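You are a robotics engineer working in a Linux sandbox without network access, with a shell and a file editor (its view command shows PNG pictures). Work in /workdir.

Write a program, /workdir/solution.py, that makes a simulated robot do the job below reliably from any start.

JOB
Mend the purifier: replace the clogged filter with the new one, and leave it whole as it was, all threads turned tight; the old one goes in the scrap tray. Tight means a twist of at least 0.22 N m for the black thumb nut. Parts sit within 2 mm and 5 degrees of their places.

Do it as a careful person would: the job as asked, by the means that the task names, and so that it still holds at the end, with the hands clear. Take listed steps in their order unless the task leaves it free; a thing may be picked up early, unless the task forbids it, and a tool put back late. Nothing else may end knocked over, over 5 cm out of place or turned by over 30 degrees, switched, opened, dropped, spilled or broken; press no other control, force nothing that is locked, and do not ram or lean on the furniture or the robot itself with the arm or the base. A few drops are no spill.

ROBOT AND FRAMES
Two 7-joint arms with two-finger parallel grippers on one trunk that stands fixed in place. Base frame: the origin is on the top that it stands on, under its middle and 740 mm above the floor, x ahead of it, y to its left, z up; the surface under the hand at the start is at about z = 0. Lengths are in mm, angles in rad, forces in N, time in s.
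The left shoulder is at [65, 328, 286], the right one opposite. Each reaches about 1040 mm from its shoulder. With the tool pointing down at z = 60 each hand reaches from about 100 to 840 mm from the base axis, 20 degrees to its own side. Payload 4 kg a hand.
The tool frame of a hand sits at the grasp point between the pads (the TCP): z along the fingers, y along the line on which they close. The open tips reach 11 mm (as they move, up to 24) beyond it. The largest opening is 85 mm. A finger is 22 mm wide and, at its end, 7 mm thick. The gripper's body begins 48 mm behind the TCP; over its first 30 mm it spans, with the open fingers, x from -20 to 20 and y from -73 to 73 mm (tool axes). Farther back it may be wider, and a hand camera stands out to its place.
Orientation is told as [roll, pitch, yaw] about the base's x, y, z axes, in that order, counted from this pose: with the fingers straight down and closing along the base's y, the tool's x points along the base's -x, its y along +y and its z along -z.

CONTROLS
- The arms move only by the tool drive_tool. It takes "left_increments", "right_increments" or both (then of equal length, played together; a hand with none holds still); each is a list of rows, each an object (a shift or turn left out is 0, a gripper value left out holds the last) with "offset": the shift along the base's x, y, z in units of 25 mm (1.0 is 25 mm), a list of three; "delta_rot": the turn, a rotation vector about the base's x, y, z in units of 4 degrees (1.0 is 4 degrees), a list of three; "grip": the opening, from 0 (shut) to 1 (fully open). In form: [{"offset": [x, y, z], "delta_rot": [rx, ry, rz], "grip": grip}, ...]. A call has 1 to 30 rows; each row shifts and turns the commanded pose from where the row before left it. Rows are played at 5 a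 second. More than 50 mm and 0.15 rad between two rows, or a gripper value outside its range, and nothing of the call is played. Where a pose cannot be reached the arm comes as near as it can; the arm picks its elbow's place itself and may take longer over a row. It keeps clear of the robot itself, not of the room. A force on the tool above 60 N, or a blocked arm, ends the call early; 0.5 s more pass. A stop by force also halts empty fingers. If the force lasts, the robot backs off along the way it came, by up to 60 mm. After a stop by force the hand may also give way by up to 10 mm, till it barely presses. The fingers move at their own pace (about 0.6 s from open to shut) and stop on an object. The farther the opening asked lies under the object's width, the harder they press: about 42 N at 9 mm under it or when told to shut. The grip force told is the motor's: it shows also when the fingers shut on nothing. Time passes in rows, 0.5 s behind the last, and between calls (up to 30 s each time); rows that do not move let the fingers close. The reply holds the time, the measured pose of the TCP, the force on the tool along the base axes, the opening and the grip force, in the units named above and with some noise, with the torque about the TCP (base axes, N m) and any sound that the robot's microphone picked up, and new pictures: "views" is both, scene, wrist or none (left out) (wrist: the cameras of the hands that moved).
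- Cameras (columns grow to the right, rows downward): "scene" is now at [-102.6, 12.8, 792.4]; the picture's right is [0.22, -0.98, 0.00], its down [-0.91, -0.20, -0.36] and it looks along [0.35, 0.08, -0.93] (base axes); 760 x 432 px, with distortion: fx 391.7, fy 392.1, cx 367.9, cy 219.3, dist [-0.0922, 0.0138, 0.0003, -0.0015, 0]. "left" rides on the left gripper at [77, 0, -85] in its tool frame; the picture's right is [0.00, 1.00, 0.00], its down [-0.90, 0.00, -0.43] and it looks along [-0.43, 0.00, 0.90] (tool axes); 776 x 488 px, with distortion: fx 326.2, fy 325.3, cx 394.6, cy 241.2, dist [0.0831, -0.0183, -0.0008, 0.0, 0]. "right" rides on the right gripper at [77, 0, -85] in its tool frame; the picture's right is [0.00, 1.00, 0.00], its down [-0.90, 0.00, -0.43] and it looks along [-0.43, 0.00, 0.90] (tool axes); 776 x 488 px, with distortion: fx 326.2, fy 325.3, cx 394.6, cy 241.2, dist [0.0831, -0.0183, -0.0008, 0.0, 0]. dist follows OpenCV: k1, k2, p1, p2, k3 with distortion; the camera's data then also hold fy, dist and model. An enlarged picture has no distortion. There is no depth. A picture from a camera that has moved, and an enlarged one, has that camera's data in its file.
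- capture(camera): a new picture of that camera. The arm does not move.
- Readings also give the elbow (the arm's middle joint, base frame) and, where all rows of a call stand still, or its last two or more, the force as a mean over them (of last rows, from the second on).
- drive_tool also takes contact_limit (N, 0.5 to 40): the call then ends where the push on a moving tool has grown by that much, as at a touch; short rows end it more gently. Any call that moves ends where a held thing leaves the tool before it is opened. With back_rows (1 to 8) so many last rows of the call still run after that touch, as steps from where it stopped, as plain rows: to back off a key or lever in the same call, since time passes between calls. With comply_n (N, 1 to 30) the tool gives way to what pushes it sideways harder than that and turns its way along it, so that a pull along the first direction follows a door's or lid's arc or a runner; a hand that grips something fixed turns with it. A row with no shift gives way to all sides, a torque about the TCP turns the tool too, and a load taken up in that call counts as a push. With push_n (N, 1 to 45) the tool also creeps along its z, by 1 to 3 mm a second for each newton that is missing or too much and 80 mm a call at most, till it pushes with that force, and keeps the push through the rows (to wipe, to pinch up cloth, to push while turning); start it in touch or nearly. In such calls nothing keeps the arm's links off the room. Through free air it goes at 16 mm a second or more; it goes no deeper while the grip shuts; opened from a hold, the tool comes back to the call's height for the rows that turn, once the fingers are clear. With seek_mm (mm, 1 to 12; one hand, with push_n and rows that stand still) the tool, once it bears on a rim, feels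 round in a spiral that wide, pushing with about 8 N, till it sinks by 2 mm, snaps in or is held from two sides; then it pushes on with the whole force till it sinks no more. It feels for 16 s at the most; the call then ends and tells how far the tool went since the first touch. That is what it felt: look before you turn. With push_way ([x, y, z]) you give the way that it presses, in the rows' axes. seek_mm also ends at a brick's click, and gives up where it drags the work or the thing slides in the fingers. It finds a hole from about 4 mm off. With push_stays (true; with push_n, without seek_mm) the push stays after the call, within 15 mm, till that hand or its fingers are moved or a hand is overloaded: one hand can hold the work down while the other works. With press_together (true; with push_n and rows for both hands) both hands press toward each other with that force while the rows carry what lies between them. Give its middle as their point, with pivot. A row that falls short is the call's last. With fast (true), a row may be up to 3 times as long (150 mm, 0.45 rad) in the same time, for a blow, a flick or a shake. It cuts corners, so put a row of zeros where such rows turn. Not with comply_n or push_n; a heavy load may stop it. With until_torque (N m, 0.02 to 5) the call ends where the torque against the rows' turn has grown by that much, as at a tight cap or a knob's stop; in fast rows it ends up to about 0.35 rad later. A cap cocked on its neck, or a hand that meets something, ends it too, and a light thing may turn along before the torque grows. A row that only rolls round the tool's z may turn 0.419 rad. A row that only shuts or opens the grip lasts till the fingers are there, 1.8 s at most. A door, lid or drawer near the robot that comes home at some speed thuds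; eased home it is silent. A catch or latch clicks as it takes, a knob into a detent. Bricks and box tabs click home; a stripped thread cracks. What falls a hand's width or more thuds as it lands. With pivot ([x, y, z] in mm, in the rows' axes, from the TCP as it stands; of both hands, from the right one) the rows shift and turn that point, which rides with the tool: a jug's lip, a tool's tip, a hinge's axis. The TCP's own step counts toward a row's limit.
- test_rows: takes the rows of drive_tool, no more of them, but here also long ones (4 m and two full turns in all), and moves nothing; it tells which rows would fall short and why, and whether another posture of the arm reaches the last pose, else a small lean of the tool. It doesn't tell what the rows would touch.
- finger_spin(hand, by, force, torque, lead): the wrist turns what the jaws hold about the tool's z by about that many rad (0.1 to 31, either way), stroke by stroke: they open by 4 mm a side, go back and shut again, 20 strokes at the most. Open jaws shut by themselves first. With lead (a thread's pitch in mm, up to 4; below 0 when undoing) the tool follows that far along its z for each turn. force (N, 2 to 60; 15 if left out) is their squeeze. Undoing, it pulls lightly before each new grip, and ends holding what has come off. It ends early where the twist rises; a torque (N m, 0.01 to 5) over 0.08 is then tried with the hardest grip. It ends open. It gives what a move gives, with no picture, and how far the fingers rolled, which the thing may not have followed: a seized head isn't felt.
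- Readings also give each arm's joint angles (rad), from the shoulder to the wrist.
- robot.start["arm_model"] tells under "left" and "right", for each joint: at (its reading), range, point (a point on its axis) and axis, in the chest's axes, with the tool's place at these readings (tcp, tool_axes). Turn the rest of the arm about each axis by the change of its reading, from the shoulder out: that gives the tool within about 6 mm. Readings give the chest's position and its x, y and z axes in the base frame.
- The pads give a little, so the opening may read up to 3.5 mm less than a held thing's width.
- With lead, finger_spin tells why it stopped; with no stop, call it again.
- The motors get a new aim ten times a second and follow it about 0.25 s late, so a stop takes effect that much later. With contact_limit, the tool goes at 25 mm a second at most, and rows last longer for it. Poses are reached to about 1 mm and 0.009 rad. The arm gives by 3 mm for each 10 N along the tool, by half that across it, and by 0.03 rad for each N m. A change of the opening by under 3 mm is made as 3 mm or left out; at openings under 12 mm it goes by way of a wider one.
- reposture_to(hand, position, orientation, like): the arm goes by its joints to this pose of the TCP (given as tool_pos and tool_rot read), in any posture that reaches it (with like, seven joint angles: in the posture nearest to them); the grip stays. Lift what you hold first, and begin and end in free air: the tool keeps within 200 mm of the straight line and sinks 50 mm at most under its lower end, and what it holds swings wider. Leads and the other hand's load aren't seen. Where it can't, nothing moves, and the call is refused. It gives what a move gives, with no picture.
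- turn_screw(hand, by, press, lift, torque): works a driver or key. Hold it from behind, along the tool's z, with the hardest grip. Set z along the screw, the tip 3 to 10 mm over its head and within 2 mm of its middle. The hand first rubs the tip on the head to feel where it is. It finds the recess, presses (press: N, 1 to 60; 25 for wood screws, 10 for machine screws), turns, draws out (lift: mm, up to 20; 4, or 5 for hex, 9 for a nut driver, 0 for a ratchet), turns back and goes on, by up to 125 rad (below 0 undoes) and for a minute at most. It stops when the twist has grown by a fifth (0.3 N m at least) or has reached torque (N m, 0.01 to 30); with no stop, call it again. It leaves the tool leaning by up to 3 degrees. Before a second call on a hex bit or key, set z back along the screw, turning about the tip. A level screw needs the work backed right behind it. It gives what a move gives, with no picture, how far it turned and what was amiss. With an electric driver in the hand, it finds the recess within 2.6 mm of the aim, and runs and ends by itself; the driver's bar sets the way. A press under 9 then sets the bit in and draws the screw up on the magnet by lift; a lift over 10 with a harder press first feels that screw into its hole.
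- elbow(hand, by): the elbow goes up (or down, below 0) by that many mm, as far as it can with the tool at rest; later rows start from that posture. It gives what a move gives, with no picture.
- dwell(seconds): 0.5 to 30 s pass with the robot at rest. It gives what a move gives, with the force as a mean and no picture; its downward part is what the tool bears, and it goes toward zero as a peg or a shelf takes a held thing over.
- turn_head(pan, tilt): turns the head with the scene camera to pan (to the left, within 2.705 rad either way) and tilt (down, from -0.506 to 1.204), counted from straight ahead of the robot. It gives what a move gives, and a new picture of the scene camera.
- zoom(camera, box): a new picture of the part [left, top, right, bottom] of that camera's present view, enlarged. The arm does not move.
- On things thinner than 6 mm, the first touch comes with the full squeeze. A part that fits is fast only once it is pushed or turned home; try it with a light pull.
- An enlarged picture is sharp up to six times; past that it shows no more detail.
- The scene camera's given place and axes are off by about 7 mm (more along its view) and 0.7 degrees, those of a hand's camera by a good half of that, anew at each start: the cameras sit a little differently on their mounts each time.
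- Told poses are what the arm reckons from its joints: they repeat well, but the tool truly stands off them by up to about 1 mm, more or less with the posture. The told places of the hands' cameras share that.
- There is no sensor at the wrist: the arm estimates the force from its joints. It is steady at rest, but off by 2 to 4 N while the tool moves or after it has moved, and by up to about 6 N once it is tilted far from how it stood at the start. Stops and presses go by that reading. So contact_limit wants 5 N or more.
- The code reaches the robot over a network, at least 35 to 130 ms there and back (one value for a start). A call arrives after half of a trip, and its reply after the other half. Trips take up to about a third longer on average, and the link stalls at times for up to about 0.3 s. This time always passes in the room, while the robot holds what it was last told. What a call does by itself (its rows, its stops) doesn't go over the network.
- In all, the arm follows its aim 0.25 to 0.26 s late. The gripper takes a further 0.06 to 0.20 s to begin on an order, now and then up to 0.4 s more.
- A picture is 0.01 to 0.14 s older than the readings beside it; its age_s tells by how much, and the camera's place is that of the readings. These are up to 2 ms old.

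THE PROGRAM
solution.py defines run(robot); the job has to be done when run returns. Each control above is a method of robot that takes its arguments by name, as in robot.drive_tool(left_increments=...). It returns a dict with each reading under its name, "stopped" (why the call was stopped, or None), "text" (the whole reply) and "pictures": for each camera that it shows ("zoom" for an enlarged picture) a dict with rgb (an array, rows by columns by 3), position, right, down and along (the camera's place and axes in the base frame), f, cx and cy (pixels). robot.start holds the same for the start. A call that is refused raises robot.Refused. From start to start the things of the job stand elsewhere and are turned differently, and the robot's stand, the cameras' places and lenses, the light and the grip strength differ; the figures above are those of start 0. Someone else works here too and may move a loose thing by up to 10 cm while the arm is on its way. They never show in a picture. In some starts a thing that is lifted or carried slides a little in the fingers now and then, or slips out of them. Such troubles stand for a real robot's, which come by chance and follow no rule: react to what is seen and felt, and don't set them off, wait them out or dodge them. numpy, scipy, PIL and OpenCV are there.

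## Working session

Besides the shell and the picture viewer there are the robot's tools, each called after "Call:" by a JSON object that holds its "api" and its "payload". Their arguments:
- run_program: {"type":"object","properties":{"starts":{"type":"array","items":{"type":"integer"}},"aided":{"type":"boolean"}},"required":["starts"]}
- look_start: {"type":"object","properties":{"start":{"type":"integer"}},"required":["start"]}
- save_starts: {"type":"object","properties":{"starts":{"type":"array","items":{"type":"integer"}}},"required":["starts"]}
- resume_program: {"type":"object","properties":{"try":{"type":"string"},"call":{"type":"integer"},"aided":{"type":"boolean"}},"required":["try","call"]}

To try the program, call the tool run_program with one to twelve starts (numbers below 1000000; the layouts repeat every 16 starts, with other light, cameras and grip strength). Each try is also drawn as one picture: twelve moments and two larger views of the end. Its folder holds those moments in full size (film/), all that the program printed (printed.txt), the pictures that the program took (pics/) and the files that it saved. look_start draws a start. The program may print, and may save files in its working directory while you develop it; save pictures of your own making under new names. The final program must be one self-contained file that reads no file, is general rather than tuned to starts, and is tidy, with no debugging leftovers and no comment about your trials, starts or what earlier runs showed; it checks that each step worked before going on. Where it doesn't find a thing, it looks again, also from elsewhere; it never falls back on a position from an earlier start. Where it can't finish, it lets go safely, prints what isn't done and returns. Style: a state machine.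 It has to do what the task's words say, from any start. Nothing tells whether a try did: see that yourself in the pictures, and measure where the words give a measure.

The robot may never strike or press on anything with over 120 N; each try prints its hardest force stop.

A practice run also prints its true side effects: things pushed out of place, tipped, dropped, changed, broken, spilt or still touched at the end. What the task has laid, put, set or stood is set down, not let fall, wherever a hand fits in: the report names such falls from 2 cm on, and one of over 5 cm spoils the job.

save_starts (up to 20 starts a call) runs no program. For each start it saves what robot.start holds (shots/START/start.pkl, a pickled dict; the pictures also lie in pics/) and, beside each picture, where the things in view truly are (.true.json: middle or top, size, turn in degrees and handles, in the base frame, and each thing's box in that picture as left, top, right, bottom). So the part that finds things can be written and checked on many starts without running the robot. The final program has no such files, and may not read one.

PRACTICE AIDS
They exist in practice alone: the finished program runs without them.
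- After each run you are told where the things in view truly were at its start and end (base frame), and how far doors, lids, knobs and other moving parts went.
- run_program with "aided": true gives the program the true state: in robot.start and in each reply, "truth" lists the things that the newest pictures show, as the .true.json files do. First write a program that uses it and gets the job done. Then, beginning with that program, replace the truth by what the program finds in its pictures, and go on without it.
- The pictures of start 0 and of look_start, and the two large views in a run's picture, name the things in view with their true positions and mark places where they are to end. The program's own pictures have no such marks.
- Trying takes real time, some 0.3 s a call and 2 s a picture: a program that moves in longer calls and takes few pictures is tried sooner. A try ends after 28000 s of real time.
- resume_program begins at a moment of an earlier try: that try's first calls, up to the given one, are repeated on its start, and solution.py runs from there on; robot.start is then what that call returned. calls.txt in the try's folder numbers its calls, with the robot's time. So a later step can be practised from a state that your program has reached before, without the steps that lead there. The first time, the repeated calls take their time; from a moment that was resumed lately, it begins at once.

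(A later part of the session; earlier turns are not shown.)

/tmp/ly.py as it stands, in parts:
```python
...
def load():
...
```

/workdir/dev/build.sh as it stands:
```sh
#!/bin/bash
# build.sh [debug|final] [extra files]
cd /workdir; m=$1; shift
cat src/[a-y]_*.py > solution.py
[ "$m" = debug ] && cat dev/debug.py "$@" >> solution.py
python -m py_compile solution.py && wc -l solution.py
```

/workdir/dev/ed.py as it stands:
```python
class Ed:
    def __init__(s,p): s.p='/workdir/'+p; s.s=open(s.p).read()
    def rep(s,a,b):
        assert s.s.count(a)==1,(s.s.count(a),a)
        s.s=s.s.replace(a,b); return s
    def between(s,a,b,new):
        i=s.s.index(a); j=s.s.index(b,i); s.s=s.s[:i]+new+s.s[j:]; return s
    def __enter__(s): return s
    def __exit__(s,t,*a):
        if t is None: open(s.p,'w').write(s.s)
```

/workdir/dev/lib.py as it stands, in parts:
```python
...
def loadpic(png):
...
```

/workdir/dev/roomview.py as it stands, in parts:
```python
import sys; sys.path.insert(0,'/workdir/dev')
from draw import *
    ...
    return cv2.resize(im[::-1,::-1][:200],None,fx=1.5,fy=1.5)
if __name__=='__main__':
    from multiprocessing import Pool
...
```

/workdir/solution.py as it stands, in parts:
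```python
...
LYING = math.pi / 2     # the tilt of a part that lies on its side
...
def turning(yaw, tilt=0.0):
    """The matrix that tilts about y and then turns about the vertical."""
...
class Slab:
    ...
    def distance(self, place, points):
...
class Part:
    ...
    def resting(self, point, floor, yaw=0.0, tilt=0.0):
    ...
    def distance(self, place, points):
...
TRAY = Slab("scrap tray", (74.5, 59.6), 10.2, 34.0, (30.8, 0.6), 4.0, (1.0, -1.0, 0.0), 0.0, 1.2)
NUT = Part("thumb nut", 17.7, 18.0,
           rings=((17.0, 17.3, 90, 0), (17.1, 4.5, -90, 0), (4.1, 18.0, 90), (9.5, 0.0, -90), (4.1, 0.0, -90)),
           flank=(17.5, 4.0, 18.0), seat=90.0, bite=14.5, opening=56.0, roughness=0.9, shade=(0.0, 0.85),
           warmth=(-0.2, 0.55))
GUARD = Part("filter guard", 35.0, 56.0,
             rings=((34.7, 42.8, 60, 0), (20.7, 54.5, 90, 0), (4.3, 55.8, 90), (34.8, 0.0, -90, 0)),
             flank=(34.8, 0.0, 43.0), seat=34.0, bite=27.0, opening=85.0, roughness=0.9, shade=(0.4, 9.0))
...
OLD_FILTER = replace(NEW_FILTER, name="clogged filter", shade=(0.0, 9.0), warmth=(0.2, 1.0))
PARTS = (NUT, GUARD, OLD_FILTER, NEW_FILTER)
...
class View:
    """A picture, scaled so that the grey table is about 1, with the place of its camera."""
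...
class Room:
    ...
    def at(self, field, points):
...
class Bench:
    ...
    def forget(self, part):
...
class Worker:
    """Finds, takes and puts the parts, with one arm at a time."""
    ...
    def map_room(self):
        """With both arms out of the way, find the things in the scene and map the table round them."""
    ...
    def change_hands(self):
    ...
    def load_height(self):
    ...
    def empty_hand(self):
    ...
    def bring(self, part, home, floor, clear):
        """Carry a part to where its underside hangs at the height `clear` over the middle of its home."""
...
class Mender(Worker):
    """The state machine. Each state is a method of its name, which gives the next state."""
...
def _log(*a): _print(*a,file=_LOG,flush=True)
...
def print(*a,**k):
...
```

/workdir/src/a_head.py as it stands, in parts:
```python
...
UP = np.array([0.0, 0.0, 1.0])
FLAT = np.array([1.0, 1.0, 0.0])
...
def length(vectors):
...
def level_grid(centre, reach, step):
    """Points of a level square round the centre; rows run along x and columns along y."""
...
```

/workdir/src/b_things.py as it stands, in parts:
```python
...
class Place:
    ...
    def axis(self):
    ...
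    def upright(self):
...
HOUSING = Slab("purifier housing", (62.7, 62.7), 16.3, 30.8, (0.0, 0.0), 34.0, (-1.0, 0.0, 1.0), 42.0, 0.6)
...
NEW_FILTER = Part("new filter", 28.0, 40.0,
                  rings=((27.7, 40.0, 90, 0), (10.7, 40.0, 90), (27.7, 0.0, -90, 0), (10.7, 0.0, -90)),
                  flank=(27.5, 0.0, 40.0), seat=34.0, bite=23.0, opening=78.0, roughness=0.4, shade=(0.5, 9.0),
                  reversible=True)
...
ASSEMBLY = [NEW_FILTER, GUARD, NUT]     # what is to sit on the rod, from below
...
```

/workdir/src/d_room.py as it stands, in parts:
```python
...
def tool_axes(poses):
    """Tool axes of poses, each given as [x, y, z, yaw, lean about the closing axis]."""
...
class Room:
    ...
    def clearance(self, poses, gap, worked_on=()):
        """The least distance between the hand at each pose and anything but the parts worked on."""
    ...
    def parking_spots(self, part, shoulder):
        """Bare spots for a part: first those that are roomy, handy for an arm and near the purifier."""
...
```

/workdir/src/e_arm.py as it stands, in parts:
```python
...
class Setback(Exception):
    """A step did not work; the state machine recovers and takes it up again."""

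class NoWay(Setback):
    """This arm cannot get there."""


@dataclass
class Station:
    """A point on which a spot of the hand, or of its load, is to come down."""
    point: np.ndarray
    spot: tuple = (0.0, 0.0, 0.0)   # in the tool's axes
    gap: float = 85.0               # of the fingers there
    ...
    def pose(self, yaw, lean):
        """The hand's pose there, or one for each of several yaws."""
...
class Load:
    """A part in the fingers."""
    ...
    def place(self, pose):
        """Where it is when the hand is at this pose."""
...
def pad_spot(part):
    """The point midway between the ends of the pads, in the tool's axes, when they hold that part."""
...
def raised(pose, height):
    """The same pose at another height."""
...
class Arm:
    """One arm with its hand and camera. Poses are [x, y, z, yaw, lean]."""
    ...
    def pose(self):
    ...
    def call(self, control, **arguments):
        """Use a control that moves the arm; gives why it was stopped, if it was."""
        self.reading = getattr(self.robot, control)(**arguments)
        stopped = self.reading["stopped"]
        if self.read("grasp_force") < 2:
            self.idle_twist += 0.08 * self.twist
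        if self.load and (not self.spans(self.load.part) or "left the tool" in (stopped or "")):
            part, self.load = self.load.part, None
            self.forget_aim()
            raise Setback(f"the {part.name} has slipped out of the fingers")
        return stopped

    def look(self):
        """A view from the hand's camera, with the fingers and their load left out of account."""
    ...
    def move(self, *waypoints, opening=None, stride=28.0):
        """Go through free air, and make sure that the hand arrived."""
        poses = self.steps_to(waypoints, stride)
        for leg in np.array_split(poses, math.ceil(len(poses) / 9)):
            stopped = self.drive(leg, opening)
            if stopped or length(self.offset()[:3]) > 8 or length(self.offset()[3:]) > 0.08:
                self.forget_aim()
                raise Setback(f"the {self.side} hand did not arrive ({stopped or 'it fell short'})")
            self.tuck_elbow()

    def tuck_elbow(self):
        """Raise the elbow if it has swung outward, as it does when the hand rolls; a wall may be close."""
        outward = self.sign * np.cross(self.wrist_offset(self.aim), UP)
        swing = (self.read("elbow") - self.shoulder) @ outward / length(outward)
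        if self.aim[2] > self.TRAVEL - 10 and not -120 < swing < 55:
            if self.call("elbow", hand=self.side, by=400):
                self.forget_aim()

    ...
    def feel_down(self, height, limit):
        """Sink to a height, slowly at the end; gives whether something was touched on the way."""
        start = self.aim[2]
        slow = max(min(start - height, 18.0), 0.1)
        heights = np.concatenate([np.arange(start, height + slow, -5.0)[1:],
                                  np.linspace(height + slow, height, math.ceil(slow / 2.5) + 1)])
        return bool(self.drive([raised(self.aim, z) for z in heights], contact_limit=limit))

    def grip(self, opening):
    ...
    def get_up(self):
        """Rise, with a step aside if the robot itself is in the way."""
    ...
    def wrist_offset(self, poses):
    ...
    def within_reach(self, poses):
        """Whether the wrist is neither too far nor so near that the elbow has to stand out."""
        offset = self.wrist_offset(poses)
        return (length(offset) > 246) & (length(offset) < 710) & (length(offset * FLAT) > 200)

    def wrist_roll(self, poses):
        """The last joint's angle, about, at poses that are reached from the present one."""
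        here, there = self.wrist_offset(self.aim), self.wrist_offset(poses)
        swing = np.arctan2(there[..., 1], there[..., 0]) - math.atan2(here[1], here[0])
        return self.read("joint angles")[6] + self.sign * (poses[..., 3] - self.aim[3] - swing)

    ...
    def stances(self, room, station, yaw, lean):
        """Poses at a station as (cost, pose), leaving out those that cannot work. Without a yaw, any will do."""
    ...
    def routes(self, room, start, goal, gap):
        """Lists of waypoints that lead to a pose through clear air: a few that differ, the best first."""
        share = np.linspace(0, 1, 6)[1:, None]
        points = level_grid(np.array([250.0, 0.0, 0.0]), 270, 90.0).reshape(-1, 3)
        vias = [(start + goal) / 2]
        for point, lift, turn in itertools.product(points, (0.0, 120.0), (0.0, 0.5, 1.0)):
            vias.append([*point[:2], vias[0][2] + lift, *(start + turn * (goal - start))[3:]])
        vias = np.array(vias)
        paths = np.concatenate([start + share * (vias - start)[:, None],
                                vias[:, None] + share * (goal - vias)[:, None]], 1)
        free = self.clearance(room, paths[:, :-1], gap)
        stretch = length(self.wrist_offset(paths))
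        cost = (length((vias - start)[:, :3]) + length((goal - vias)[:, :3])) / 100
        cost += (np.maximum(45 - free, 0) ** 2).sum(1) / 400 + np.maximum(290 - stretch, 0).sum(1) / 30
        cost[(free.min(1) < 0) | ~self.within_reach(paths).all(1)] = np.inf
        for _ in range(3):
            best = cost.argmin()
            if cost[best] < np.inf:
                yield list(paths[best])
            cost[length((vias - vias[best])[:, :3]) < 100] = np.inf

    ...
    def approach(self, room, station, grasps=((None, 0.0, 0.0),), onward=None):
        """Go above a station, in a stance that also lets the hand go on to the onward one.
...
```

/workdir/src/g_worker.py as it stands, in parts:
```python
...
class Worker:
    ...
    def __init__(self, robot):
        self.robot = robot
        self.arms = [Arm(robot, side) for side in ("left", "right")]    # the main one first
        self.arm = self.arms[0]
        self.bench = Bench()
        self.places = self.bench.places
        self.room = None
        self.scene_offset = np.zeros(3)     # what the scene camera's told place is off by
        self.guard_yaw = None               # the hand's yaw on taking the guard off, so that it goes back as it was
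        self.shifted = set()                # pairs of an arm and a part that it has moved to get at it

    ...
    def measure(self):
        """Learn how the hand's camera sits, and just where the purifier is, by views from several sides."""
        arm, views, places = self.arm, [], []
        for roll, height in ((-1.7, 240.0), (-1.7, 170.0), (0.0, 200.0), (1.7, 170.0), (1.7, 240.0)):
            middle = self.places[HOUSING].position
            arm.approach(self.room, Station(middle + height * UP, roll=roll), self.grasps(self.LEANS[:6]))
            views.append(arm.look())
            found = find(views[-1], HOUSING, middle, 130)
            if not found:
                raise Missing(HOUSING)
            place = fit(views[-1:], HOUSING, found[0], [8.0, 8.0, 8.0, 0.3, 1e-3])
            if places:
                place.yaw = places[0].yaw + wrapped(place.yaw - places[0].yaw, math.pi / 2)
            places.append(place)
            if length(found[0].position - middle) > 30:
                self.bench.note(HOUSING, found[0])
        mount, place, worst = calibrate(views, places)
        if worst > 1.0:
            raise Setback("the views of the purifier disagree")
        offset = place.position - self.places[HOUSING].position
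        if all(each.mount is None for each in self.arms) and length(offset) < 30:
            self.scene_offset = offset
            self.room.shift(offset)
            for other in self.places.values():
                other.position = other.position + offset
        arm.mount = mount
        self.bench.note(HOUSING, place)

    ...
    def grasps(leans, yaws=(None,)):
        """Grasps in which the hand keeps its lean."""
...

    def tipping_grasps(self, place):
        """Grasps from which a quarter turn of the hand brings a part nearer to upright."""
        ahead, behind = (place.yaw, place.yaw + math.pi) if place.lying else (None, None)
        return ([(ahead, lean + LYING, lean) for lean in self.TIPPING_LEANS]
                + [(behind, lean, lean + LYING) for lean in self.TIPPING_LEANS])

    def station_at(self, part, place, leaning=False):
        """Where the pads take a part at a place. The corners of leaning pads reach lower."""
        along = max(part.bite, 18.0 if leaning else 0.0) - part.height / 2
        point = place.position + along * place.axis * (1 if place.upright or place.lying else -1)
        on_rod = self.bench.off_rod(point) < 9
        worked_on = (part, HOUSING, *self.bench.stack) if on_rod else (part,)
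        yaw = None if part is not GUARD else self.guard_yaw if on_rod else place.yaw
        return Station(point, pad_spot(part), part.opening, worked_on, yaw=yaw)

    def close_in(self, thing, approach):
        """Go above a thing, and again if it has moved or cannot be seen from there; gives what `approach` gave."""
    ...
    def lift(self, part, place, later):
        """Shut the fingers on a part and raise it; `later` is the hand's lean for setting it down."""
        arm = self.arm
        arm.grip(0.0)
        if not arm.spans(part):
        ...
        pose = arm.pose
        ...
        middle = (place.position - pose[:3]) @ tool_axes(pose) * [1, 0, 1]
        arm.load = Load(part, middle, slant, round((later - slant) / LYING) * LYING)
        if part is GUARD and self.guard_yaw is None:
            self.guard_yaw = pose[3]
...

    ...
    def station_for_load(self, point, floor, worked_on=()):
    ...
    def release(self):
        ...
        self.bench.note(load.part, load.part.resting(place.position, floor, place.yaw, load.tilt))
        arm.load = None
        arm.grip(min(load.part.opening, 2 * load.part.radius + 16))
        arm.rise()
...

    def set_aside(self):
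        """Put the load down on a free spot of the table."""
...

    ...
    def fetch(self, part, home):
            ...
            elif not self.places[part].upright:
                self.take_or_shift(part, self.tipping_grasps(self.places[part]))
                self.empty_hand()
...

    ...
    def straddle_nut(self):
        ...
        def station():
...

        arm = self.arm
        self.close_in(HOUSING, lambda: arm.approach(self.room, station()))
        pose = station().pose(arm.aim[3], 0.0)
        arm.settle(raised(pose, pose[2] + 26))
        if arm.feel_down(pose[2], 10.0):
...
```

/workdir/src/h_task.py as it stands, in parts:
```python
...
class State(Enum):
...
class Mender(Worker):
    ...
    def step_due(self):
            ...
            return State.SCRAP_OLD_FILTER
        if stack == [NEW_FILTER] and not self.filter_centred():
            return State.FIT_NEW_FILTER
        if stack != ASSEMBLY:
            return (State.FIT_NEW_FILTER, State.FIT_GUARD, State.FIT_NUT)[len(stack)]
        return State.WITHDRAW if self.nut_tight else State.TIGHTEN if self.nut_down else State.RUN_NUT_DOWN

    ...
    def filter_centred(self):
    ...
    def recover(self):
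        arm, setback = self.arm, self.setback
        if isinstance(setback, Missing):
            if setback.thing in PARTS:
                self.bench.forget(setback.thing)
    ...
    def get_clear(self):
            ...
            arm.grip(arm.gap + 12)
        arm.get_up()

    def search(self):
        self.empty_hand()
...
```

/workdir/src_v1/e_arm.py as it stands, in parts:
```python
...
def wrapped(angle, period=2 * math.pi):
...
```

```bash
cd /workdir; python - <<'E'
import sys; sys.path.insert(0,'/workdir/dev'); from ed import Ed
with Ed('src/e_arm.py') as e:
    e.rep('''        """Whether the wrist is neither too far nor so near that the elbow has to stand out."""
        offset = self.wrist_offset(poses)
        return (length(offset) > 246) & (length(offset) < 710) & (length(offset * FLAT) > 200)
''','''        """Whether the arm gets to the poses with its elbow on top, and without turning its wrist over."""
        offset, (upper, fore, _) = self.wrist_offset(poses), self.LINKS
        stretch, span, fingers = length(offset), length(offset * FLAT), tool_axes(poses)[..., 2]
        slope = (np.arctan2(offset[..., 2], span)
                 - np.arccos(np.clip((fore ** 2 + stretch ** 2 - upper ** 2) / (2 * fore * stretch), -1, 1)))
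        ahead, aside = np.sum(fingers * offset * FLAT, -1) / span, np.cross(offset, fingers)[..., 2] / span
        along = ahead * np.cos(slope) + fingers[..., 2] * np.sin(slope)     # of the forearm
        under = ahead * np.sin(slope) - fingers[..., 2] * np.cos(slope)
        return (stretch > 246) & (stretch < 710) & (span > 200) & (along > -0.42) & (np.abs(aside) < under + 0.1)
''')
    e.rep('''        for leg in np.array_split(poses, math.ceil(len(poses) / 9)):
''','''        rows = 9 if np.abs(poses[:, 4]).max() < 0.4 else 4      # a leaning hand drags the elbow along fast
        for leg in np.array_split(poses, math.ceil(len(poses) / rows)):
''')
    e.rep('''    def tuck_elbow(self):
        """Raise the elbow if it has swung outward, as it does when the hand rolls; a wall may be close."""
''','''    def tuck_elbow(self, slack=60.0):
        """Raise the elbow if it has swung toward the trunk or a wall, as it does when the hand rolls."""
''')
    e.rep('''not -120 < swing < 55:''','''abs(swing) > slack:''')
    e.rep('''class NoWay(Setback):
    """This arm cannot get there."""
''','''class NoWay(Setback):
    """This arm cannot get there."""


class Slipped(Setback):
    def __init__(self, part):
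        super().__init__(f"the {part.name} has slipped out of the fingers")
        self.part = part
''')
    e.rep('''raise Setback(f"the {part.name} has slipped out of the fingers")
        return stopped''','''raise Slipped(part)
        return stopped''')
with Ed('src/g_worker.py') as e:
    e.rep('''        self.close_in(HOUSING, lambda: arm.approach(self.room, station()))
''','''        self.close_in(HOUSING, lambda: arm.approach(self.room, station()))
        arm.tuck_elbow(15.0)
''')
    e.rep('''        self.shifted = set() ''','''        self.fallen = set()                 # parts that have not been set down since they slipped
        self.shifted = set() ''')
    e.rep('''        arm.load = None
        arm.grip(min(''','''        self.fallen.discard(load.part)
        arm.load = None
        arm.grip(min(''')
with Ed('src/h_task.py') as e:
    e.rep('''        if stack == [NEW_FILTER] and not self.filter_centred():
            return State.FIT_NEW_FILTER
        if stack != ASSEMBLY:
            return (State.FIT_NEW_FILTER, State.FIT_GUARD, State.FIT_NUT)[len(stack)]
''','''        seated = [part for part in stack if part not in self.fallen]
        if stack == [NEW_FILTER] and not self.filter_centred():
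            return State.FIT_NEW_FILTER
        if seated != ASSEMBLY:
            return (State.FIT_NEW_FILTER, State.FIT_GUARD, State.FIT_NUT)[len(seated)]
''')
    e.rep('''        if isinstance(setback, Missing):
            if setback''','''        if isinstance(setback, Slipped):
            self.fallen.add(setback.part)
        elif isinstance(setback, Missing):
            if setback''')
    e.rep('''        arm.get_up()
''','''        arm.get_up()
        arm.tuck_elbow()
''')
E
dev/build.sh final; grep -v "  test ok" runs/039_start6/log.txt | grep -E "=====|MAKEOUT|DROP|PRINT|NEWS" | cut -c1-170; grep -v "  test ok" runs/039_start14/log.txt | grep -E "=====|MAKEOUT|DROP|PRINT|NEWS" | cut -c1-170
```

```text
1765 solution.py
===== survey ['clogged filter', 'filter guard', 'thumb nut']
===== undo_nut ['clogged filter', 'filter guard', 'thumb nut']
DROP thumb nut row 3 of 5 from [236 193 165 0 -0]
PRINT Setback while trying to undo the thumb nut: the thumb nut has slipped out of the fingers
===== recover ['clogged filter', 'filter guard']
===== search ['clogged filter', 'filter guard']
   MAKEOUT thumb nut [228 217 0] [228.8 217.7 9] yaw -2 tilt 0 sup 0.00 truth ([229.0, 218.0, 9.0], 0) 6.1s
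===== lift_guard ['clogged filter', 'filter guard']
===== scrap_old_filter ['clogged filter']
===== fit_new_filter []
PRINT Setback while trying to put the new filter on: the new filter has slipped out of the fingers
===== recover []
===== search []
   MAKEOUT new filter [51 179 0] [51.2 178.7 20] yaw -7 tilt 0 sup 0.00 truth ([51.0, 179.0, 20.0], 0) 2.6s
===== fit_new_filter []
DROP new filter row 3 of 9 from [51 179 165 -3 0]
PRINT Setback while trying to put the new filter on: the new filter has slipped out of the fingers
===== recover []
===== search []
   MAKEOUT new filter [119 127 0] [117.4 125.9 20] yaw -5 tilt -0 sup 0.00 truth ([118.0, 126.0, 20.0], 0) 2.3s
===== fit_new_filter []
===== fit_guard ['new filter']
DROP filter guard row 3 of 5 from [236 -43 165 -1 0]
PRINT Setback while trying to put the guard back: the filter guard has slipped out of the fingers
===== recover ['new filter']
===== search ['new filter']
   MAKEOUT filter guard [199 54 0] [206 30.5 83.6] yaw 267 tilt 48 sup 0.75 truth ([206.0, 31.0, 84.0], 49) 18.0s
===== clear_away ['new filter']
===== fit_guard ['new filter']
===== fit_nut ['new filter', 'filter guard']
DROP thumb nut row 1 of 7 from [229 218 27 -1 0]
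PRINT Setback while trying to put the thumb nut back: the thumb nut has slipped out of the fingers
===== recover ['new filter', 'filter guard']
===== search ['new filter', 'filter guard']
   MAKEOUT thumb nut [228 216 0] [228.7 215.9 9] yaw -5 tilt -0 sup 0.00 truth ([229.0, 216.0, 9.0], 0) 5.0s
===== fit_nut ['new filter', 'filter guard']
PRINT Setback while trying to put the thumb nut back: the thumb nut has slipped out of the fingers
===== recover ['new filter', 'filter guard']
===== search ['new filter', 'filter guard']
   MAKEOUT thumb nut [198 311 0] [197.3 311.6 9] yaw -0 tilt 180 sup 0.00 truth ([198.0, 312.0, 9.0], 180) 5.9s
===== fit_nut ['new filter', 'filter guard']
===== run_nut_down ['new filter', 'filter guard', 'thumb nut']
===== tighten ['new filter', 'filter guard', 'thumb nut']
PRINT The thumb nut took a twist of about 0.50 N m.
===== withdraw ['new filter', 'filter guard', 'thumb nut']
PRINT The purifier is mended.
===== survey ['clogged filter', 'filter guard', 'thumb nut']
===== undo_nut ['clogged filter', 'filter guard', 'thumb nut']
===== lift_guard ['clogged filter', 'filter guard']
DROP filter guard row 3 of 5 from [227 -70 165 2 0]
PRINT Setback while trying to take the guard off: the filter guard has slipped out of the fingers
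===== recover ['clogged filter']
===== search ['clogged filter']
   MAKEOUT filter guard [222 -67 0] [221.6 -66.7 28] yaw -14 tilt -0 sup 0.00 truth ([223.0, -67.0, 28.0], 0) 8.9s
===== scrap_old_filter ['clogged filter']
DROP clogged filter row 3 of 5 from [76 -161 66 0 0]
PRINT Setback while trying to put the clogged filter in the scrap tray: the clogged filter has slipped out of the fingers
===== recover []
===== search []
   MAKEOUT clogged filter [76 -162 0] [76 -161.7 54] yaw -4 tilt -0 sup 0.00 truth ([77.0, -161.0, 54.0], 0) 3.2s
===== scrap_old_filter ['clogged filter']
===== fit_new_filter []
DROP new filter row 5 of 7 from [162 -320 32 4 -0]
PRINT Setback while trying to put the new filter on: the new filter has slipped out of the fingers
===== recover []
===== search []
   MAKEOUT new filter [125 -268 0] [123.9 -268.3 20] yaw 1 tilt -0 sup 0.00 truth ([127.0, -267.0, 20.0], 0) 3.5s
===== fit_new_filter []
===== fit_guard ['new filter']
===== fit_nut ['new filter', 'filter guard']
DROP thumb nut row 2 of 7 from [213 -166 27 4 0]
PRINT Setback while trying to put the thumb nut back: the thumb nut has slipped out of the fingers
===== recover ['new filter', 'filter guard']
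===== search ['new filter', 'filter guard']
   MAKEOUT thumb nut [206 -154 0] [205.9 -154.4 9] yaw 2 tilt 0 sup 0.00 truth ([207.0, -154.0, 9.0], 0) 5.5s
===== fit_nut ['new filter', 'filter guard']
===== run_nut_down ['new filter', 'filter guard', 'thumb nut']
===== tighten ['new filter', 'filter guard', 'thumb nut']
PRINT The thumb nut took a twist of about 0.48 N m.
===== withdraw ['new filter', 'filter guard', 'thumb nut']
PRINT The purifier is mended.
```

```bash
cd /workdir; python - <<'E'
import sys; sys.path.insert(0,'/workdir/dev'); from ed import Ed
with Ed('src/e_arm.py') as e:
    e.rep('''        cost[(free.min(1) < 0)''','''        if self.load:       # better carried over the table than over the floor
            cost += np.maximum(70 - room.at(room.table_depth, paths[..., :3]), 0).sum(1) / 40
        cost[(free.min(1) < 0)''')
E
dev/build.sh final; cat > dev/plan.py <<'E'
# kinematic dry run of the planner: can a part lying anywhere in any attitude be fetched?
import sys; sys.path.insert(0,'/workdir/dev')
from draw import *
import solution as S, glob, copy, random
from multiprocessing import Pool
class Fake:
    def __init__(s,start): s.start=start
    def test_rows(s,**k): return {'text':'ok'}
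def drive(s,poses,opening=None,**o):
    p=np.array(poses[-1],float); s._q7=float(s.wrist_roll(p)); s.aim=p; s._n+=len(poses); s._log.append(p)
    if opening is not None: s._gap=opening
    return 'touch' if 'contact_limit' in o and s.load else None
def read(s,name):
    if name=='joint angles': return np.array([0,0,0,0,0,0,getattr(s,'_q7',0.)])
    return np.array(s.reading[f'{s.side}_{name}'],float)
def fold(s,inward,bends):
    slopes,bearing=np.cumsum(bends),s.sign*inward
    s.aim=np.array([*(s.shoulder+turning(bearing)@[np.sin(slopes)@s.LINKS,0,np.cos(slopes)@s.LINKS]),wrapped(bearing+math.pi),math.pi-slopes[2]]); s._q7=0.
S.Arm.drive=drive; S.Arm.read=read; S.Arm.fold=fold; S.Arm._n=0; S.Arm._gap=85.; S.Arm._log=[]
S.Arm.pose=property(lambda s:getattr(s,'aim',np.zeros(5)).copy()); S.Arm.gap=property(lambda s:s._gap)
S.Arm.forget_aim=lambda s:None; S.Arm.tuck_elbow=lambda s,k=0:None; S.Arm.look=lambda s:None; S.Arm.spans=lambda s,p:True
S.Worker.observe=lambda s,t:0.0; S.Worker.lower=lambda s,f,l=0:(s.arm.drive([raised(s.arm.aim,s.arm.aim[2]-s.load_height()+f)]),0.0)[1]
def world(k):
    d=[x for x in sorted(glob.glob(f'runs/03*_start{k}')) if glob.glob(x+'/pics/009_scene.png')][-1]
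    m=S.Mender(Fake(pickle.load(open(f'shots/{k}/start.pkl','rb')))); v=View(loadpic(d+'/pics/009_scene.png'))
    m.scene=lambda *a:v; m.map_room(); return m
def trial(a):
    k,seed=a; m0=world(k); out=[]; rnd=random.Random(seed)
    H=m0.places[HOUSING].position
    for part,tilt in ((NUT,math.pi),(NUT,LYING),(GUARD,math.pi),(GUARD,LYING),(NEW_FILTER,LYING),(NUT,0),(GUARD,0),(OLD_FILTER,0))*REP:
        m=copy.deepcopy(m0); m.bench.forget(part); m.bench.stack=[]
        for p in PARTS:
            if p is not NEW_FILTER: m.places.pop(p,None)
        while True:
            p=H+np.array([rnd.uniform(-220,220),rnd.uniform(-220,220),0])
            if m.room.at(m.room.bare_depth,p[None])>part.radius and all(t.distance(q,p)>part.radius+2 for t,q in m.places.items()) and all(length(p-f)>r+part.radius+5 for f,r,_ in m.room.posts): break
        m.places[part]=part.resting(p,0,rnd.uniform(-3,3) if tilt==LYING else 0.,tilt); res='FAIL'; t0=time.time(); lifts=[0]
        for i in range(6):
            try: m.bring(part,TRAY if part is OLD_FILTER else HOUSING,34,120); res='ok%d'%i; break
            except NoWay as e:
                why=str(e)
                try: m.empty_hand(); m.change_hands()
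                except NoWay: why='stuck with load'; break
            except Setback as e: why=str(e); break
        if res=='FAIL': print(k,part.name,round(math.degrees(tilt)),p[:2].round(),'H',H[:2].round(),'aside %.0f'%min(t.distance(q,p)-part.radius for t,q in m0.places.items() if t in(HOUSING,TRAY)),why,flush=True)
        out.append((part.name,round(math.degrees(tilt)),res))
    return out
REP=int(sys.argv[2]) if len(sys.argv)>2 else 1
if __name__=='__main__':
    with Pool(2) as p: R=sum(p.map(trial,[(k,int(sys.argv[1])*100+k) for k in range(16)],1),[])
    from collections import Counter
    for key in sorted({r[:2] for r in R}): print(key,dict(sorted(Counter(r[2] for r in R if r[:2]==key).items())))
E
time python dev/plan.py 1 1
```

```text
1767 solution.pymultiprocessing.pool.RemoteTraceback: 
"""
Traceback (most recent call last):
  File "/workdir/dev/plan.py", line 29, in trial
    H=m0.places[HOUSING].position
      ~~~~~~~~~^^^^^^^^^
KeyError: Slab(name='purifier housing', half=(62.7, 62.7), corner=16.3, rim=30.8, wall=(0.0, 0.0), floor=34.0, tint=(-1.0, 0.0, 1.0), covered=42.0, roughness=0.6)
"""

The above exception was the direct cause of the following exception:

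Traceback (most recent call last):
  File "/workdir/dev/plan.py", line 50, in <module>
    with Pool(2) as p: R=sum(p.map(trial,[(k,int(sys.argv[1])*100+k) for k in range(16)],1),[])
                             ~~~~~^^^^^^^^^^^^^^^^^^^^^^^^^^^^^^^^^^^^^^^^^^^^^^^^^^^^^^^^^
KeyError: Slab(name='purifier housing', half=(62.7, 62.7), corner=16.3, rim=30.8, wall=(0.0, 0.0), floor=34.0, tint=(-1.0, 0.0, 1.0), covered=42.0, roughness=0.6)

real	1m1.770s
user	1m50.404s
sys	0m1.755s
```

```bash
cd /workdir; head -13 dev/draw.py; cat dev/lib.py | head
```

```text
import sys; sys.path.insert(0,'/workdir/dev')
from cand import *
def crop(e,v,items,half=None,size=300,at=None,label=''):
    im=cv2.imread(e['png']); th=items[0][0]
    at=items[0][1].position if at is None else at
    c=v.project(at); half=half or max(25,v.scale(at)*(110 if th.tint else th.radius*2.2))
    k=size/2/half; M=np.array([[k,0,size/2-k*c[0]],[0,k,size/2-k*c[1]]])
    out=cv2.warpAffine(im,M,(size,size),flags=cv2.INTER_CUBIC); out=np.clip(out*1.25,0,255).astype(np.uint8)
    for th,p,col in items:
        _,px,_,seen=traced(v,th,p)
        for q in px[seen]: cv2.circle(out,tuple((M@[*q,1]).round().astype(int).tolist()),1,col,-1)
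    cv2.putText(out,e['png'][5:].replace('pics/','').replace('start','')[:-4]+' '+label,(2,12),0,0.42,(0,255,0),1)
    return out
import glob,pickle,json,os,sys
for f in sorted(glob.glob('/workdir/src/[a-y]_*.py')): exec(compile(open(f).read(),f,'exec'))
def truth(tr,name):
    for t in tr or []:
        if t['name']==name: return t
def loadpic(png):
    j=json.load(open(png[:-4]+'.json')); j['rgb']=cv2.imread(png)[:,:,::-1].copy(); return j
```

```bash
cd /workdir; python - <<'E'
s=open('dev/plan.py').read()
s=s.replace("import solution as S, glob","import glob").replace("S.","").replace("m=copy.deepcopy(m0)","m=copy.deepcopy(m0,{id(t):t for t in (*PARTS,HOUSING,TRAY)})")
s=s.replace("s.LINK,","s.LINKS,")
open('dev/plan.py','w').write(s)
E
grep -n "LINK" dev/plan.py; time python dev/plan.py 1 1
```

```text
18:    s.aim=np.array([*(s.shoulder+turning(bearing)@[np.sin(slopes)@s.LINKS,0,np.cos(slopes)@s.LINKS]),wrapped(bearing+math.pi),math.pi-slopes[2]]); s._q7=0.
0 thumb nut 180 [341. 155.] H [221.  65.] aside 60 no way for the left hand to [69.0, 178.0, 18.0]
0 thumb nut 90 [138. 183.] H [221.  65.] aside 57 no way for the left hand to [72.0, 171.0, 18.0]
1 thumb nut 90 [100. 141.] H [193.  57.] aside 34 no way for the left hand to [217.0, 183.0, 18.0]
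0 filter guard 180 [398. 205.] H [221.  65.] aside 116 stuck with load
0 filter guard 90 [  56. -153.] H [221.  65.] aside 43 stuck with load
0 new filter 90 [ 86. 215.] H [221.  65.] aside 98 no way for the left hand to [180.0, 202.0, 28.0]
2 thumb nut 180 [ 41. 133.] H [196.  82.] aside 66 no way for the left hand to [130.0, 204.0, 18.0]
2 filter guard 180 [333. 166.] H [196.  82.] aside 55 no way for the left hand to [99.0, 188.0, 35.0]
2 new filter 90 [123. 165.] H [196.  82.] aside 7 no way for the left hand to [126.0, 165.0, 28.0]
4 thumb nut 90 [145. 200.] H [220. 106.] aside 23 no way for the left hand to [144.0, 205.0, 18.0]
5 filter guard 90 [295. 264.] H [255.  60.] aside 100 no way for the left hand to [295.0, 263.0, 35.0]
5 new filter 90 [247. 185.] H [255.  60.] aside 34 stuck with load
7 thumb nut 180 [251. 162.] H [209.  70.] aside 20 stuck with load
6 thumb nut 90 [ -1. 258.] H [211.  64.] aside 203 no way for the left hand to [-3.0, 263.0, 18.0]
7 thumb nut 90 [249. 256.] H [209.  70.] aside 103 stuck with load
6 new filter 90 [ 182. -140.] H [211.  64.] aside 8 no way for the left hand to [182.0, -137.0, 28.0]
7 filter guard 90 [334. 249.] H [209.  70.] aside 119 stuck with load
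7 new filter 90 [208. 201.] H [209.  70.] aside 27 no way for the left hand to [205.0, 227.0, 28.0]
9 thumb nut 180 [236. -89.] H [215.  86.] aside 5 stuck with load
9 thumb nut 90 [216. 287.] H [215.  86.] aside 119 stuck with load
9 filter guard 180 [224. 214.] H [215.  86.] aside 30 stuck with load
9 filter guard 90 [387. 255.] H [215.  86.] aside 124 stuck with load
8 thumb nut 180 [ -4. 280.] H [158. 141.] aside 114 stuck with load
8 thumb nut 90 [346. 325.] H [158. 141.] aside 163 stuck with load
8 filter guard 180 [373. 336.] H [158. 141.] aside 174 no way for the left hand to [195.0, 259.0, 35.0]
8 filter guard 90 [335. 310.] H [158. 141.] aside 128 stuck with load
10 thumb nut 90 [ 134. -178.] H [170. -97.] aside 8 no way for the right hand to [129.0, -180.0, 18.0]
10 new filter 90 [ -42. -257.] H [170. -97.] aside 18 no way for the right hand to [-42.0, -254.0, 28.0]
12 thumb nut 180 [220. 148.] H [167.  60.] aside 20 stuck with load
12 thumb nut 90 [215. -48.] H [167.  60.] aside 29 stuck with load
12 filter guard 180 [ 55. 131.] H [167.  60.] aside 33 no way for the left hand to [63.0, 176.0, 35.0]
12 filter guard 90 [ 10. 132.] H [167.  60.] aside 67 stuck with load
13 new filter 90 [ 250. -343.] H [ 167. -139.] aside 125 no way for the right hand to [215.0, -281.0, 28.0]
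14 thumb nut 90 [242. -45.] H [  79. -155.] aside 31 stuck with load
14 filter guard 90 [-106. -317.] H [  79. -155.] aside 129 no way for the right hand to [-106.0, -317.0, 35.0]
14 new filter 90 [ -79. -244.] H [  79. -155.] aside 76 no way for the right hand to [-77.0, -246.0, 28.0]
15 thumb nut 90 [191. 340.] H [ 79. 183.] aside 107 no way for the left hand to [186.0, 341.0, 18.0]
15 filter guard 90 [288. 354.] H [ 79. 183.] aside 156 no way for the left hand to [242.0, 283.0, 35.0]
15 new filter 90 [229. 143.] H [ 79. 183.] aside 63 stuck with load
('clogged filter', 0) {'ok0': 15, 'ok1': 1}
('filter guard', 0) {'ok0': 16}
('filter guard', 90) {'FAIL': 8, 'ok0': 7, 'ok1': 1}
('filter guard', 180) {'FAIL': 5, 'ok0': 8, 'ok1': 3}
('new filter', 90) {'FAIL': 9, 'ok0': 3, 'ok1': 3, 'ok2': 1}
('thumb nut', 0) {'ok0': 15, 'ok1': 1}
('thumb nut', 90) {'FAIL': 11, 'ok0': 5}
('thumb nut', 180) {'FAIL': 6, 'ok0': 9, 'ok1': 1}
real	1m41.724s
user	3m8.042s
sys	0m2.380s
```

```bash
cd /workdir; cat > /tmp/feas.py <<'E'
import sys; sys.path.insert(0,'/workdir/dev'); sys.argv=sys.argv[:1]
exec(open('/workdir/dev/plan.py').read().split('def trial')[0])
def parts(s,poses):
    offset, (upper, fore, _) = s.wrist_offset(poses), s.LINKS
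    stretch, span, fingers = length(offset), length(offset * FLAT), tool_axes(poses)[..., 2]
    slope = (np.arctan2(offset[..., 2], span)- np.arccos(np.clip((fore ** 2 + stretch ** 2 - upper ** 2) / (2 * fore * stretch), -1, 1)))
    ahead, aside = np.sum(fingers * offset * FLAT, -1) / span, np.cross(offset, fingers)[..., 2] / span
    return (stretch > 246) & (stretch < 710) & (span > 200),ahead * np.cos(slope) + fingers[..., 2] * np.sin(slope),ahead * np.sin(slope) - fingers[..., 2] * np.cos(slope),aside
def w(k):
    m=world(k); out=''
    m.bench.stack=[NEW_FILTER,GUARD]; m.places.pop(NUT); m.places.pop(OLD_FILTER); m.places[NEW_FILTER]=NEW_FILTER.resting(m.places[HOUSING].position,34)
    spots=list(m.room.parking_spots(NUT,m.arms[0].shoulder)); out=f'{k:2d} spots {len(spots):2d}'
    for arm in m.arms:
      out+=' ||'
      for lean in (-0.72,0.85,1.02):
        C=np.zeros(5,int)
        for sp in spots:
            P=Station(sp+18*UP,pad_spot(NUT)).pose(np.arange(24)*math.pi/12,lean); sh=np.array([P+[0,0,s*(165-P[0,2]),0,0] for s in (0,.2,.5,1)])
            free=arm.clearance(m.room,sh,56.).min(0)>0; r,al,un,a=parts(arm,sh); r=r&(al>-.42); a=np.abs(a)
            cone=a<un+.1
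            C+=[free.any(),(free&r.all(0)).any(),(free&(r&cone).all(0)).any(),(free&(r&(cone|((np.hypot(un,a)>.5)&(un>0)))).all(0)).any(),(free&(r&(a<np.abs(un)+.1)).all(0)).any()]
        out+=' '+'/'.join(f'{c:2d}' for c in C[1:])+' |'
    return out
with Pool(2) as p: print('\n'.join(p.map(w,range(16),1)))
E
python /tmp/feas.py
```

```text
 0 spots 45 || 43/33/43/38 | 41/17/37/29 | 36/11/25/26 | || 44/28/37/31 | 44/29/35/32 | 38/23/31/24 |
 1 spots 36 || 34/23/30/28 | 34/20/25/28 | 29/16/18/25 | || 34/27/32/30 | 33/22/32/31 | 29/15/19/25 |
 2 spots 46 || 41/25/39/32 | 39/18/33/33 | 33/13/17/27 | || 41/32/38/35 | 44/33/43/40 | 40/28/34/33 |
 3 spots 37 || 32/22/29/28 | 33/20/25/28 | 24/10/17/14 | || 30/24/27/25 | 30/22/29/27 | 19/ 6/16/10 |
 4 spots 39 || 35/24/32/27 | 32/21/28/28 | 29/19/22/26 | || 34/31/34/32 | 32/26/31/31 | 31/18/30/25 |
 5 spots 42 || 40/25/35/35 | 39/21/28/35 | 35/17/20/32 | || 42/33/40/41 | 40/29/39/38 | 37/24/32/35 |
 6 spots 47 || 43/31/40/39 | 42/28/32/40 | 40/27/28/37 | || 41/37/41/37 | 40/34/40/37 | 36/19/35/31 |
 7 spots 33 || 28/15/26/22 | 25/13/19/21 | 21/ 7/ 9/16 | || 28/17/24/20 | 25/15/21/19 | 17/12/14/14 |
 8 spots 32 || 22/14/21/18 | 23/ 5/17/14 | 16/ 0/ 4/ 6 | || 25/24/24/24 | 25/23/24/24 | 18/17/17/17 |
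 9 spots 39 || 34/21/33/24 | 35/10/29/25 | 26/ 4/14/18 | || 35/32/32/34 | 36/31/32/34 | 30/25/26/25 |
10 spots 29 || 27/24/26/24 | 25/21/24/22 | 25/19/24/21 | || 27/26/27/26 | 27/25/27/25 | 25/18/25/23 |
11 spots 44 || 40/27/38/34 | 40/24/34/36 | 35/21/24/28 | || 40/35/40/35 | 41/32/40/37 | 33/21/30/23 |
12 spots 29 || 24/10/22/16 | 23/ 8/18/14 | 17/ 4/ 8/10 | || 27/24/26/24 | 25/23/24/23 | 22/21/21/21 |
13 spots 24 || 19/16/19/17 | 20/14/20/17 | 16/ 7/14/ 9 | || 17/15/17/15 | 19/17/19/18 | 15/ 9/15/11 |
14 spots 36 || 24/20/21/22 | 27/16/23/23 | 26/ 9/18/22 | || 31/31/31/31 | 30/27/30/27 | 29/23/29/24 |
15 spots 33 || 31/14/26/26 | 31/11/24/29 | 27/ 7/10/26 | || 31/26/31/26 | 31/24/30/24 | 30/20/29/21 |
```

```bash
cd /workdir; python - <<'E'
import sys; sys.path.insert(0,'/workdir/dev'); from ed import Ed
with Ed('src/e_arm.py') as e:
    e.between('''        share = np.linspace(0, 1, 6)[1:, None]
''','''        free = self.clearance(room, paths[:, :-1], gap)''','''        def ramp(begin, end):
            return np.clip((np.linspace(0.1, 1, 10) - begin) / (end - begin), 0, 1)

        middle = (start + goal)[:3] / 2
        points = level_grid(np.array([250.0, 0.0, middle[2]]), 270, 90.0).reshape(-1, 3)
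        vias = np.vstack([middle, points, points + 120 * UP])[:, None]
        tracks = start[:3] + ramp(0, 0.5)[:, None] * (vias - start[:3]) + ramp(0.5, 1)[:, None] * (goal[:3] - vias)
        timings = [(0, 1, 1), (0, 0.5, 1), (0.5, 1, 1)]     # when the hand rolls, and how long it takes to lean
        if start[4] or goal[4]:
            timings += [(0.25, 0.75, 0.3), (0.25, 0.5, 0.3), (0.5, 0.75, 0.3)]
        paths = np.zeros((len(timings), *tracks.shape[:2], 5))
        for path, (begin, end, spell) in zip(paths, timings):
            path[..., :3], path[..., 3] = tracks, start[3] + ramp(begin, end) * (goal - start)[3]
            path[..., 4] = start[4] * (1 - ramp(0, spell)) + goal[4] * ramp(1 - spell, 1)
        paths = np.vstack(paths)
        paths = paths[self.within_reach(paths).all(1)]
        if len(paths) == 0:
            return
        vias = paths[:, 4]
''')
    e.rep('''        cost[(free.min(1) < 0) | ~self.within_reach(paths).all(1)] = np.inf
''','''        cost[free.min(1) < 0] = np.inf
''')
with Ed('src/g_worker.py') as e:
    e.between('''    def tipping_grasps(self, place):''','''    def station_at(''','''    def tipping_grasps(self, part, place):
        """Grasps from which a quarter turn of the hand brings a part nearer to upright."""
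        top = math.atan2(place.axis[1], place.axis[0])
        ends = [(top, top + math.pi), (top + math.pi, top)][:1 + part.reversible] if place.lying else [(None, None)]
        return [grasp for ahead, behind in ends for lean in self.TIPPING_LEANS
                for grasp in ((ahead, lean + LYING, lean), (behind, lean, lean + LYING))]

    def can_tip(self, part, place):
        station = self.station_at(part, place, leaning=True)
        return any(self.arm.stances(self.room, station, yaw, lean) for yaw, lean, _ in self.tipping_grasps(part, place))

''')
    e.rep('''self.tipping_grasps(self.places[part])''','''self.tipping_grasps(part, self.places[part])''')
    e.rep('''        arm.load = Load(part, middle, slant, round((later - slant) / LYING) * LYING)
''','''        quarters = round((later - slant) / LYING)
        if part.reversible and abs(quarters) == 2:
            slant, quarters = slant + quarters * LYING, 0
        arm.load = Load(part, middle, slant, quarters * LYING)
''')
    e.between('''    def set_aside(self):''','''            arm.look()
            arm.move(self.station_for_load(spot, 30.0)''','''    def drop_offs(self):
        """Spots for the load, with the hand's yaws there: first such that it can be stood up afterwards."""
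        load = self.arm.load
        spots = list(self.room.parking_spots(load.part, self.arms[0].shoulder))
        for spot in spots if load.tilt else ():
            yield spot, [yaw for yaw in np.arange(24) * math.pi / 12
                         if self.can_tip(load.part, load.part.resting(spot, 0.0, yaw, load.tilt))]
        for spot in spots:
            yield spot, [None]

    def set_aside(self):
        """Put the load down on a free spot of the table."""
        arm = self.arm
        for spot, yaws in self.drop_offs():
            try:
                arm.approach(self.room, self.station_for_load(spot, 0.0), self.grasps([arm.load.lean], yaws))
            except NoWay:
                continue
''')
E
grep -n "def between" -A8 dev/ed.py; dev/build.sh final; sed -n '/def routes/,/def can_follow/p' src/e_arm.py;  time python dev/plan.py 1 1
```

```text
6:    def between(s,a,b,new):
7-        i=s.s.index(a); j=s.s.index(b,i); s.s=s.s[:i]+new+s.s[j:]; return s
8-    def __enter__(s): return s
9-    def __exit__(s,t,*a):
10-        if t is None: open(s.p,'w').write(s.s)
1796 solution.py
    def routes(self, room, start, goal, gap):
        """Lists of waypoints that lead to a pose through clear air: a few that differ, the best first."""
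        def ramp(begin, end):
            return np.clip((np.linspace(0.1, 1, 10) - begin) / (end - begin), 0, 1)

        middle = (start + goal)[:3] / 2
        points = level_grid(np.array([250.0, 0.0, middle[2]]), 270, 90.0).reshape(-1, 3)
        vias = np.vstack([middle, points, points + 120 * UP])[:, None]
        tracks = start[:3] + ramp(0, 0.5)[:, None] * (vias - start[:3]) + ramp(0.5, 1)[:, None] * (goal[:3] - vias)
        timings = [(0, 1, 1), (0, 0.5, 1), (0.5, 1, 1)]     # when the hand rolls, and how long it takes to lean
        if start[4] or goal[4]:
            timings += [(0.25, 0.75, 0.3), (0.25, 0.5, 0.3), (0.5, 0.75, 0.3)]
        paths = np.zeros((len(timings), *tracks.shape[:2], 5))
        for path, (begin, end, spell) in zip(paths, timings):
            path[..., :3], path[..., 3] = tracks, start[3] + ramp(begin, end) * (goal - start)[3]
            path[..., 4] = start[4] * (1 - ramp(0, spell)) + goal[4] * ramp(1 - spell, 1)
        paths = np.vstack(paths)
        paths = paths[self.within_reach(paths).all(1)]
        if len(paths) == 0:
            return
        vias = paths[:, 4]
        free = self.clearance(room, paths[:, :-1], gap)
        stretch = length(self.wrist_offset(paths))
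        cost = (length((vias - start)[:, :3]) + length((goal - vias)[:, :3])) / 100
        cost += (np.maximum(45 - free, 0) ** 2).sum(1) / 400 + np.maximum(290 - stretch, 0).sum(1) / 30
        if self.load:       # better carried over the table than over the floor
            cost += np.maximum(70 - room.at(room.table_depth, paths[..., :3]), 0).sum(1) / 40
        cost[free.min(1) < 0] = np.inf
        for _ in range(3):
            best = cost.argmin()
            if cost[best] < np.inf:
                yield list(paths[best])
            cost[length((vias - vias[best])[:, :3]) < 100] = np.inf

    def can_follow(self, waypoints):
0 thumb nut 90 [138. 183.] H [221.  65.] aside 57 stuck with load
0 filter guard 180 [398. 205.] H [221.  65.] aside 116 stuck with load
0 filter guard 90 [  56. -153.] H [221.  65.] aside 43 stuck with load
2 new filter 90 [123. 165.] H [196.  82.] aside 7 no way for the left hand to [126.0, 165.0, 28.0]
4 thumb nut 90 [145. 200.] H [220. 106.] aside 23 no way for the left hand to [144.0, 205.0, 18.0]
5 filter guard 90 [295. 264.] H [255.  60.] aside 100 no way for the left hand to [295.0, 263.0, 35.0]
6 thumb nut 90 [ -1. 258.] H [211.  64.] aside 203 no way for the left hand to [-3.0, 263.0, 18.0]
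6 new filter 90 [ 182. -140.] H [211.  64.] aside 8 no way for the left hand to [182.0, -137.0, 28.0]
7 new filter 90 [208. 201.] H [209.  70.] aside 27 stuck with load
8 thumb nut 180 [ -4. 280.] H [158. 141.] aside 114 stuck with load
8 thumb nut 90 [346. 325.] H [158. 141.] aside 163 stuck with load
8 filter guard 90 [335. 310.] H [158. 141.] aside 128 stuck with load
8 new filter 90 [286. 296.] H [158. 141.] aside 91 stuck with load
9 thumb nut 180 [236. -89.] H [215.  86.] aside 5 stuck with load
9 thumb nut 90 [216. 287.] H [215.  86.] aside 119 stuck with load
10 thumb nut 90 [ 134. -178.] H [170. -97.] aside 8 no way for the right hand to [129.0, -180.0, 18.0]
10 new filter 90 [ -42. -257.] H [170. -97.] aside 18 no way for the right hand to [-42.0, -254.0, 28.0]
9 filter guard 180 [224. 214.] H [215.  86.] aside 30 stuck with load
9 filter guard 90 [387. 255.] H [215.  86.] aside 124 stuck with load
9 new filter 90 [ 72. 206.] H [215.  86.] aside 79 stuck with load
12 thumb nut 180 [220. 148.] H [167.  60.] aside 20 stuck with load
12 thumb nut 90 [215. -48.] H [167.  60.] aside 29 stuck with load
12 filter guard 180 [ 55. 131.] H [167.  60.] aside 33 stuck with load
12 filter guard 90 [ 10. 132.] H [167.  60.] aside 67 stuck with load
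15 thumb nut 90 [191. 340.] H [ 79. 183.] aside 107 no way for the left hand to [186.0, 341.0, 18.0]
14 filter guard 90 [-106. -317.] H [  79. -155.] aside 129 no way for the right hand to [-106.0, -317.0, 35.0]
14 new filter 90 [ -79. -244.] H [  79. -155.] aside 76 no way for the right hand to [-77.0, -246.0, 28.0]
('clogged filter', 0) {'ok0': 15, 'ok1': 1}
('filter guard', 0) {'ok0': 16}
('filter guard', 90) {'FAIL': 6, 'ok0': 10}
('filter guard', 180) {'FAIL': 3, 'ok0': 13}
('new filter', 90) {'FAIL': 7, 'ok0': 8, 'ok1': 1}
('thumb nut', 0) {'ok0': 15, 'ok1': 1}
('thumb nut', 90) {'FAIL': 8, 'ok0': 7, 'ok1': 1}
('thumb nut', 180) {'FAIL': 3, 'ok0': 12, 'ok1': 1}
real	1m59.603s
user	3m53.341s
sys	0m1.843s
```

```bash
cd /workdir; sed -i "s/except NoWay: why='stuck with load'; break/except NoWay: why='stuck with load lean %.2f aim %s'%(m.arm.load.lean,m.arm.aim.round(2)); break/; s/for k in range(16)\],1)/for k in (eval(sys.argv[3]) if len(sys.argv)>3 else range(16))],1)/" dev/plan.py; python dev/plan.py 1 1 '[0,8,9,12]' | grep -v "^("
```

```text
0 thumb nut 90 [138. 183.] H [221.  65.] aside 57 stuck with load lean 1.24 aim [ 64.88 166.88 165.     0.79  -0.33]
0 filter guard 180 [398. 205.] H [221.  65.] aside 116 stuck with load lean 1.24 aim [110.91 175.47 165.    -3.67  -0.33]
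0 filter guard 90 [  56. -153.] H [221.  65.] aside 43 stuck with load lean 1.24 aim [ 3.3891e+02  2.4747e+02  1.6500e+02 -3.6700e+00 -3.3000e-01]
8 thumb nut 180 [ -4. 280.] H [158. 141.] aside 114 stuck with load lean 1.24 aim [-8.2500e+00  2.8018e+02  1.6500e+02 -3.0000e-02 -3.3000e-01]
8 thumb nut 90 [346. 325.] H [158. 141.] aside 163 stuck with load lean 1.24 aim [ 3.3710e+02  3.1591e+02  1.6500e+02  7.5000e-01 -3.3000e-01]
8 filter guard 90 [335. 310.] H [158. 141.] aside 128 stuck with load lean 1.24 aim [ 3.3430e+02  3.0969e+02  1.6500e+02  8.1000e-01 -3.3000e-01]
8 new filter 90 [286. 296.] H [158. 141.] aside 91 stuck with load lean 1.24 aim [261.79 255.79 165.     0.79  -0.33]
9 thumb nut 180 [236. -89.] H [215.  86.] aside 5 stuck with load lean 1.24 aim [238.11 -85.78 165.    -2.12  -0.33]
9 thumb nut 90 [216. 287.] H [215.  86.] aside 119 stuck with load lean 1.24 aim [277.17 218.45 165.    -2.62  -0.33]
12 thumb nut 180 [220. 148.] H [167.  60.] aside 20 stuck with load lean 1.24 aim [216.36 145.82 165.     0.5   -0.33]
12 thumb nut 90 [215. -48.] H [167.  60.] aside 29 stuck with load lean 1.24 aim [ 61.17 182.45 165.    -2.62  -0.33]
12 filter guard 180 [ 55. 131.] H [167.  60.] aside 33 stuck with load lean 1.24 aim [ 61.25 175.25 165.     0.79  -0.33]
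12 filter guard 90 [ 10. 132.] H [167.  60.] aside 67 stuck with load lean 1.24 aim [ 61.25 176.75 165.    -0.79  -0.33]
9 filter guard 180 [224. 214.] H [215.  86.] aside 30 stuck with load lean 1.24 aim [224.63 215.58 165.    -2.09  -0.33]
9 filter guard 90 [387. 255.] H [215.  86.] aside 124 stuck with load lean 1.02 aim [232.32 236.   165.    -3.14  -0.55]
9 new filter 90 [ 72. 206.] H [215.  86.] aside 79 stuck with load lean 1.24 aim [254.   229.95 165.    -1.57  -0.33]
```

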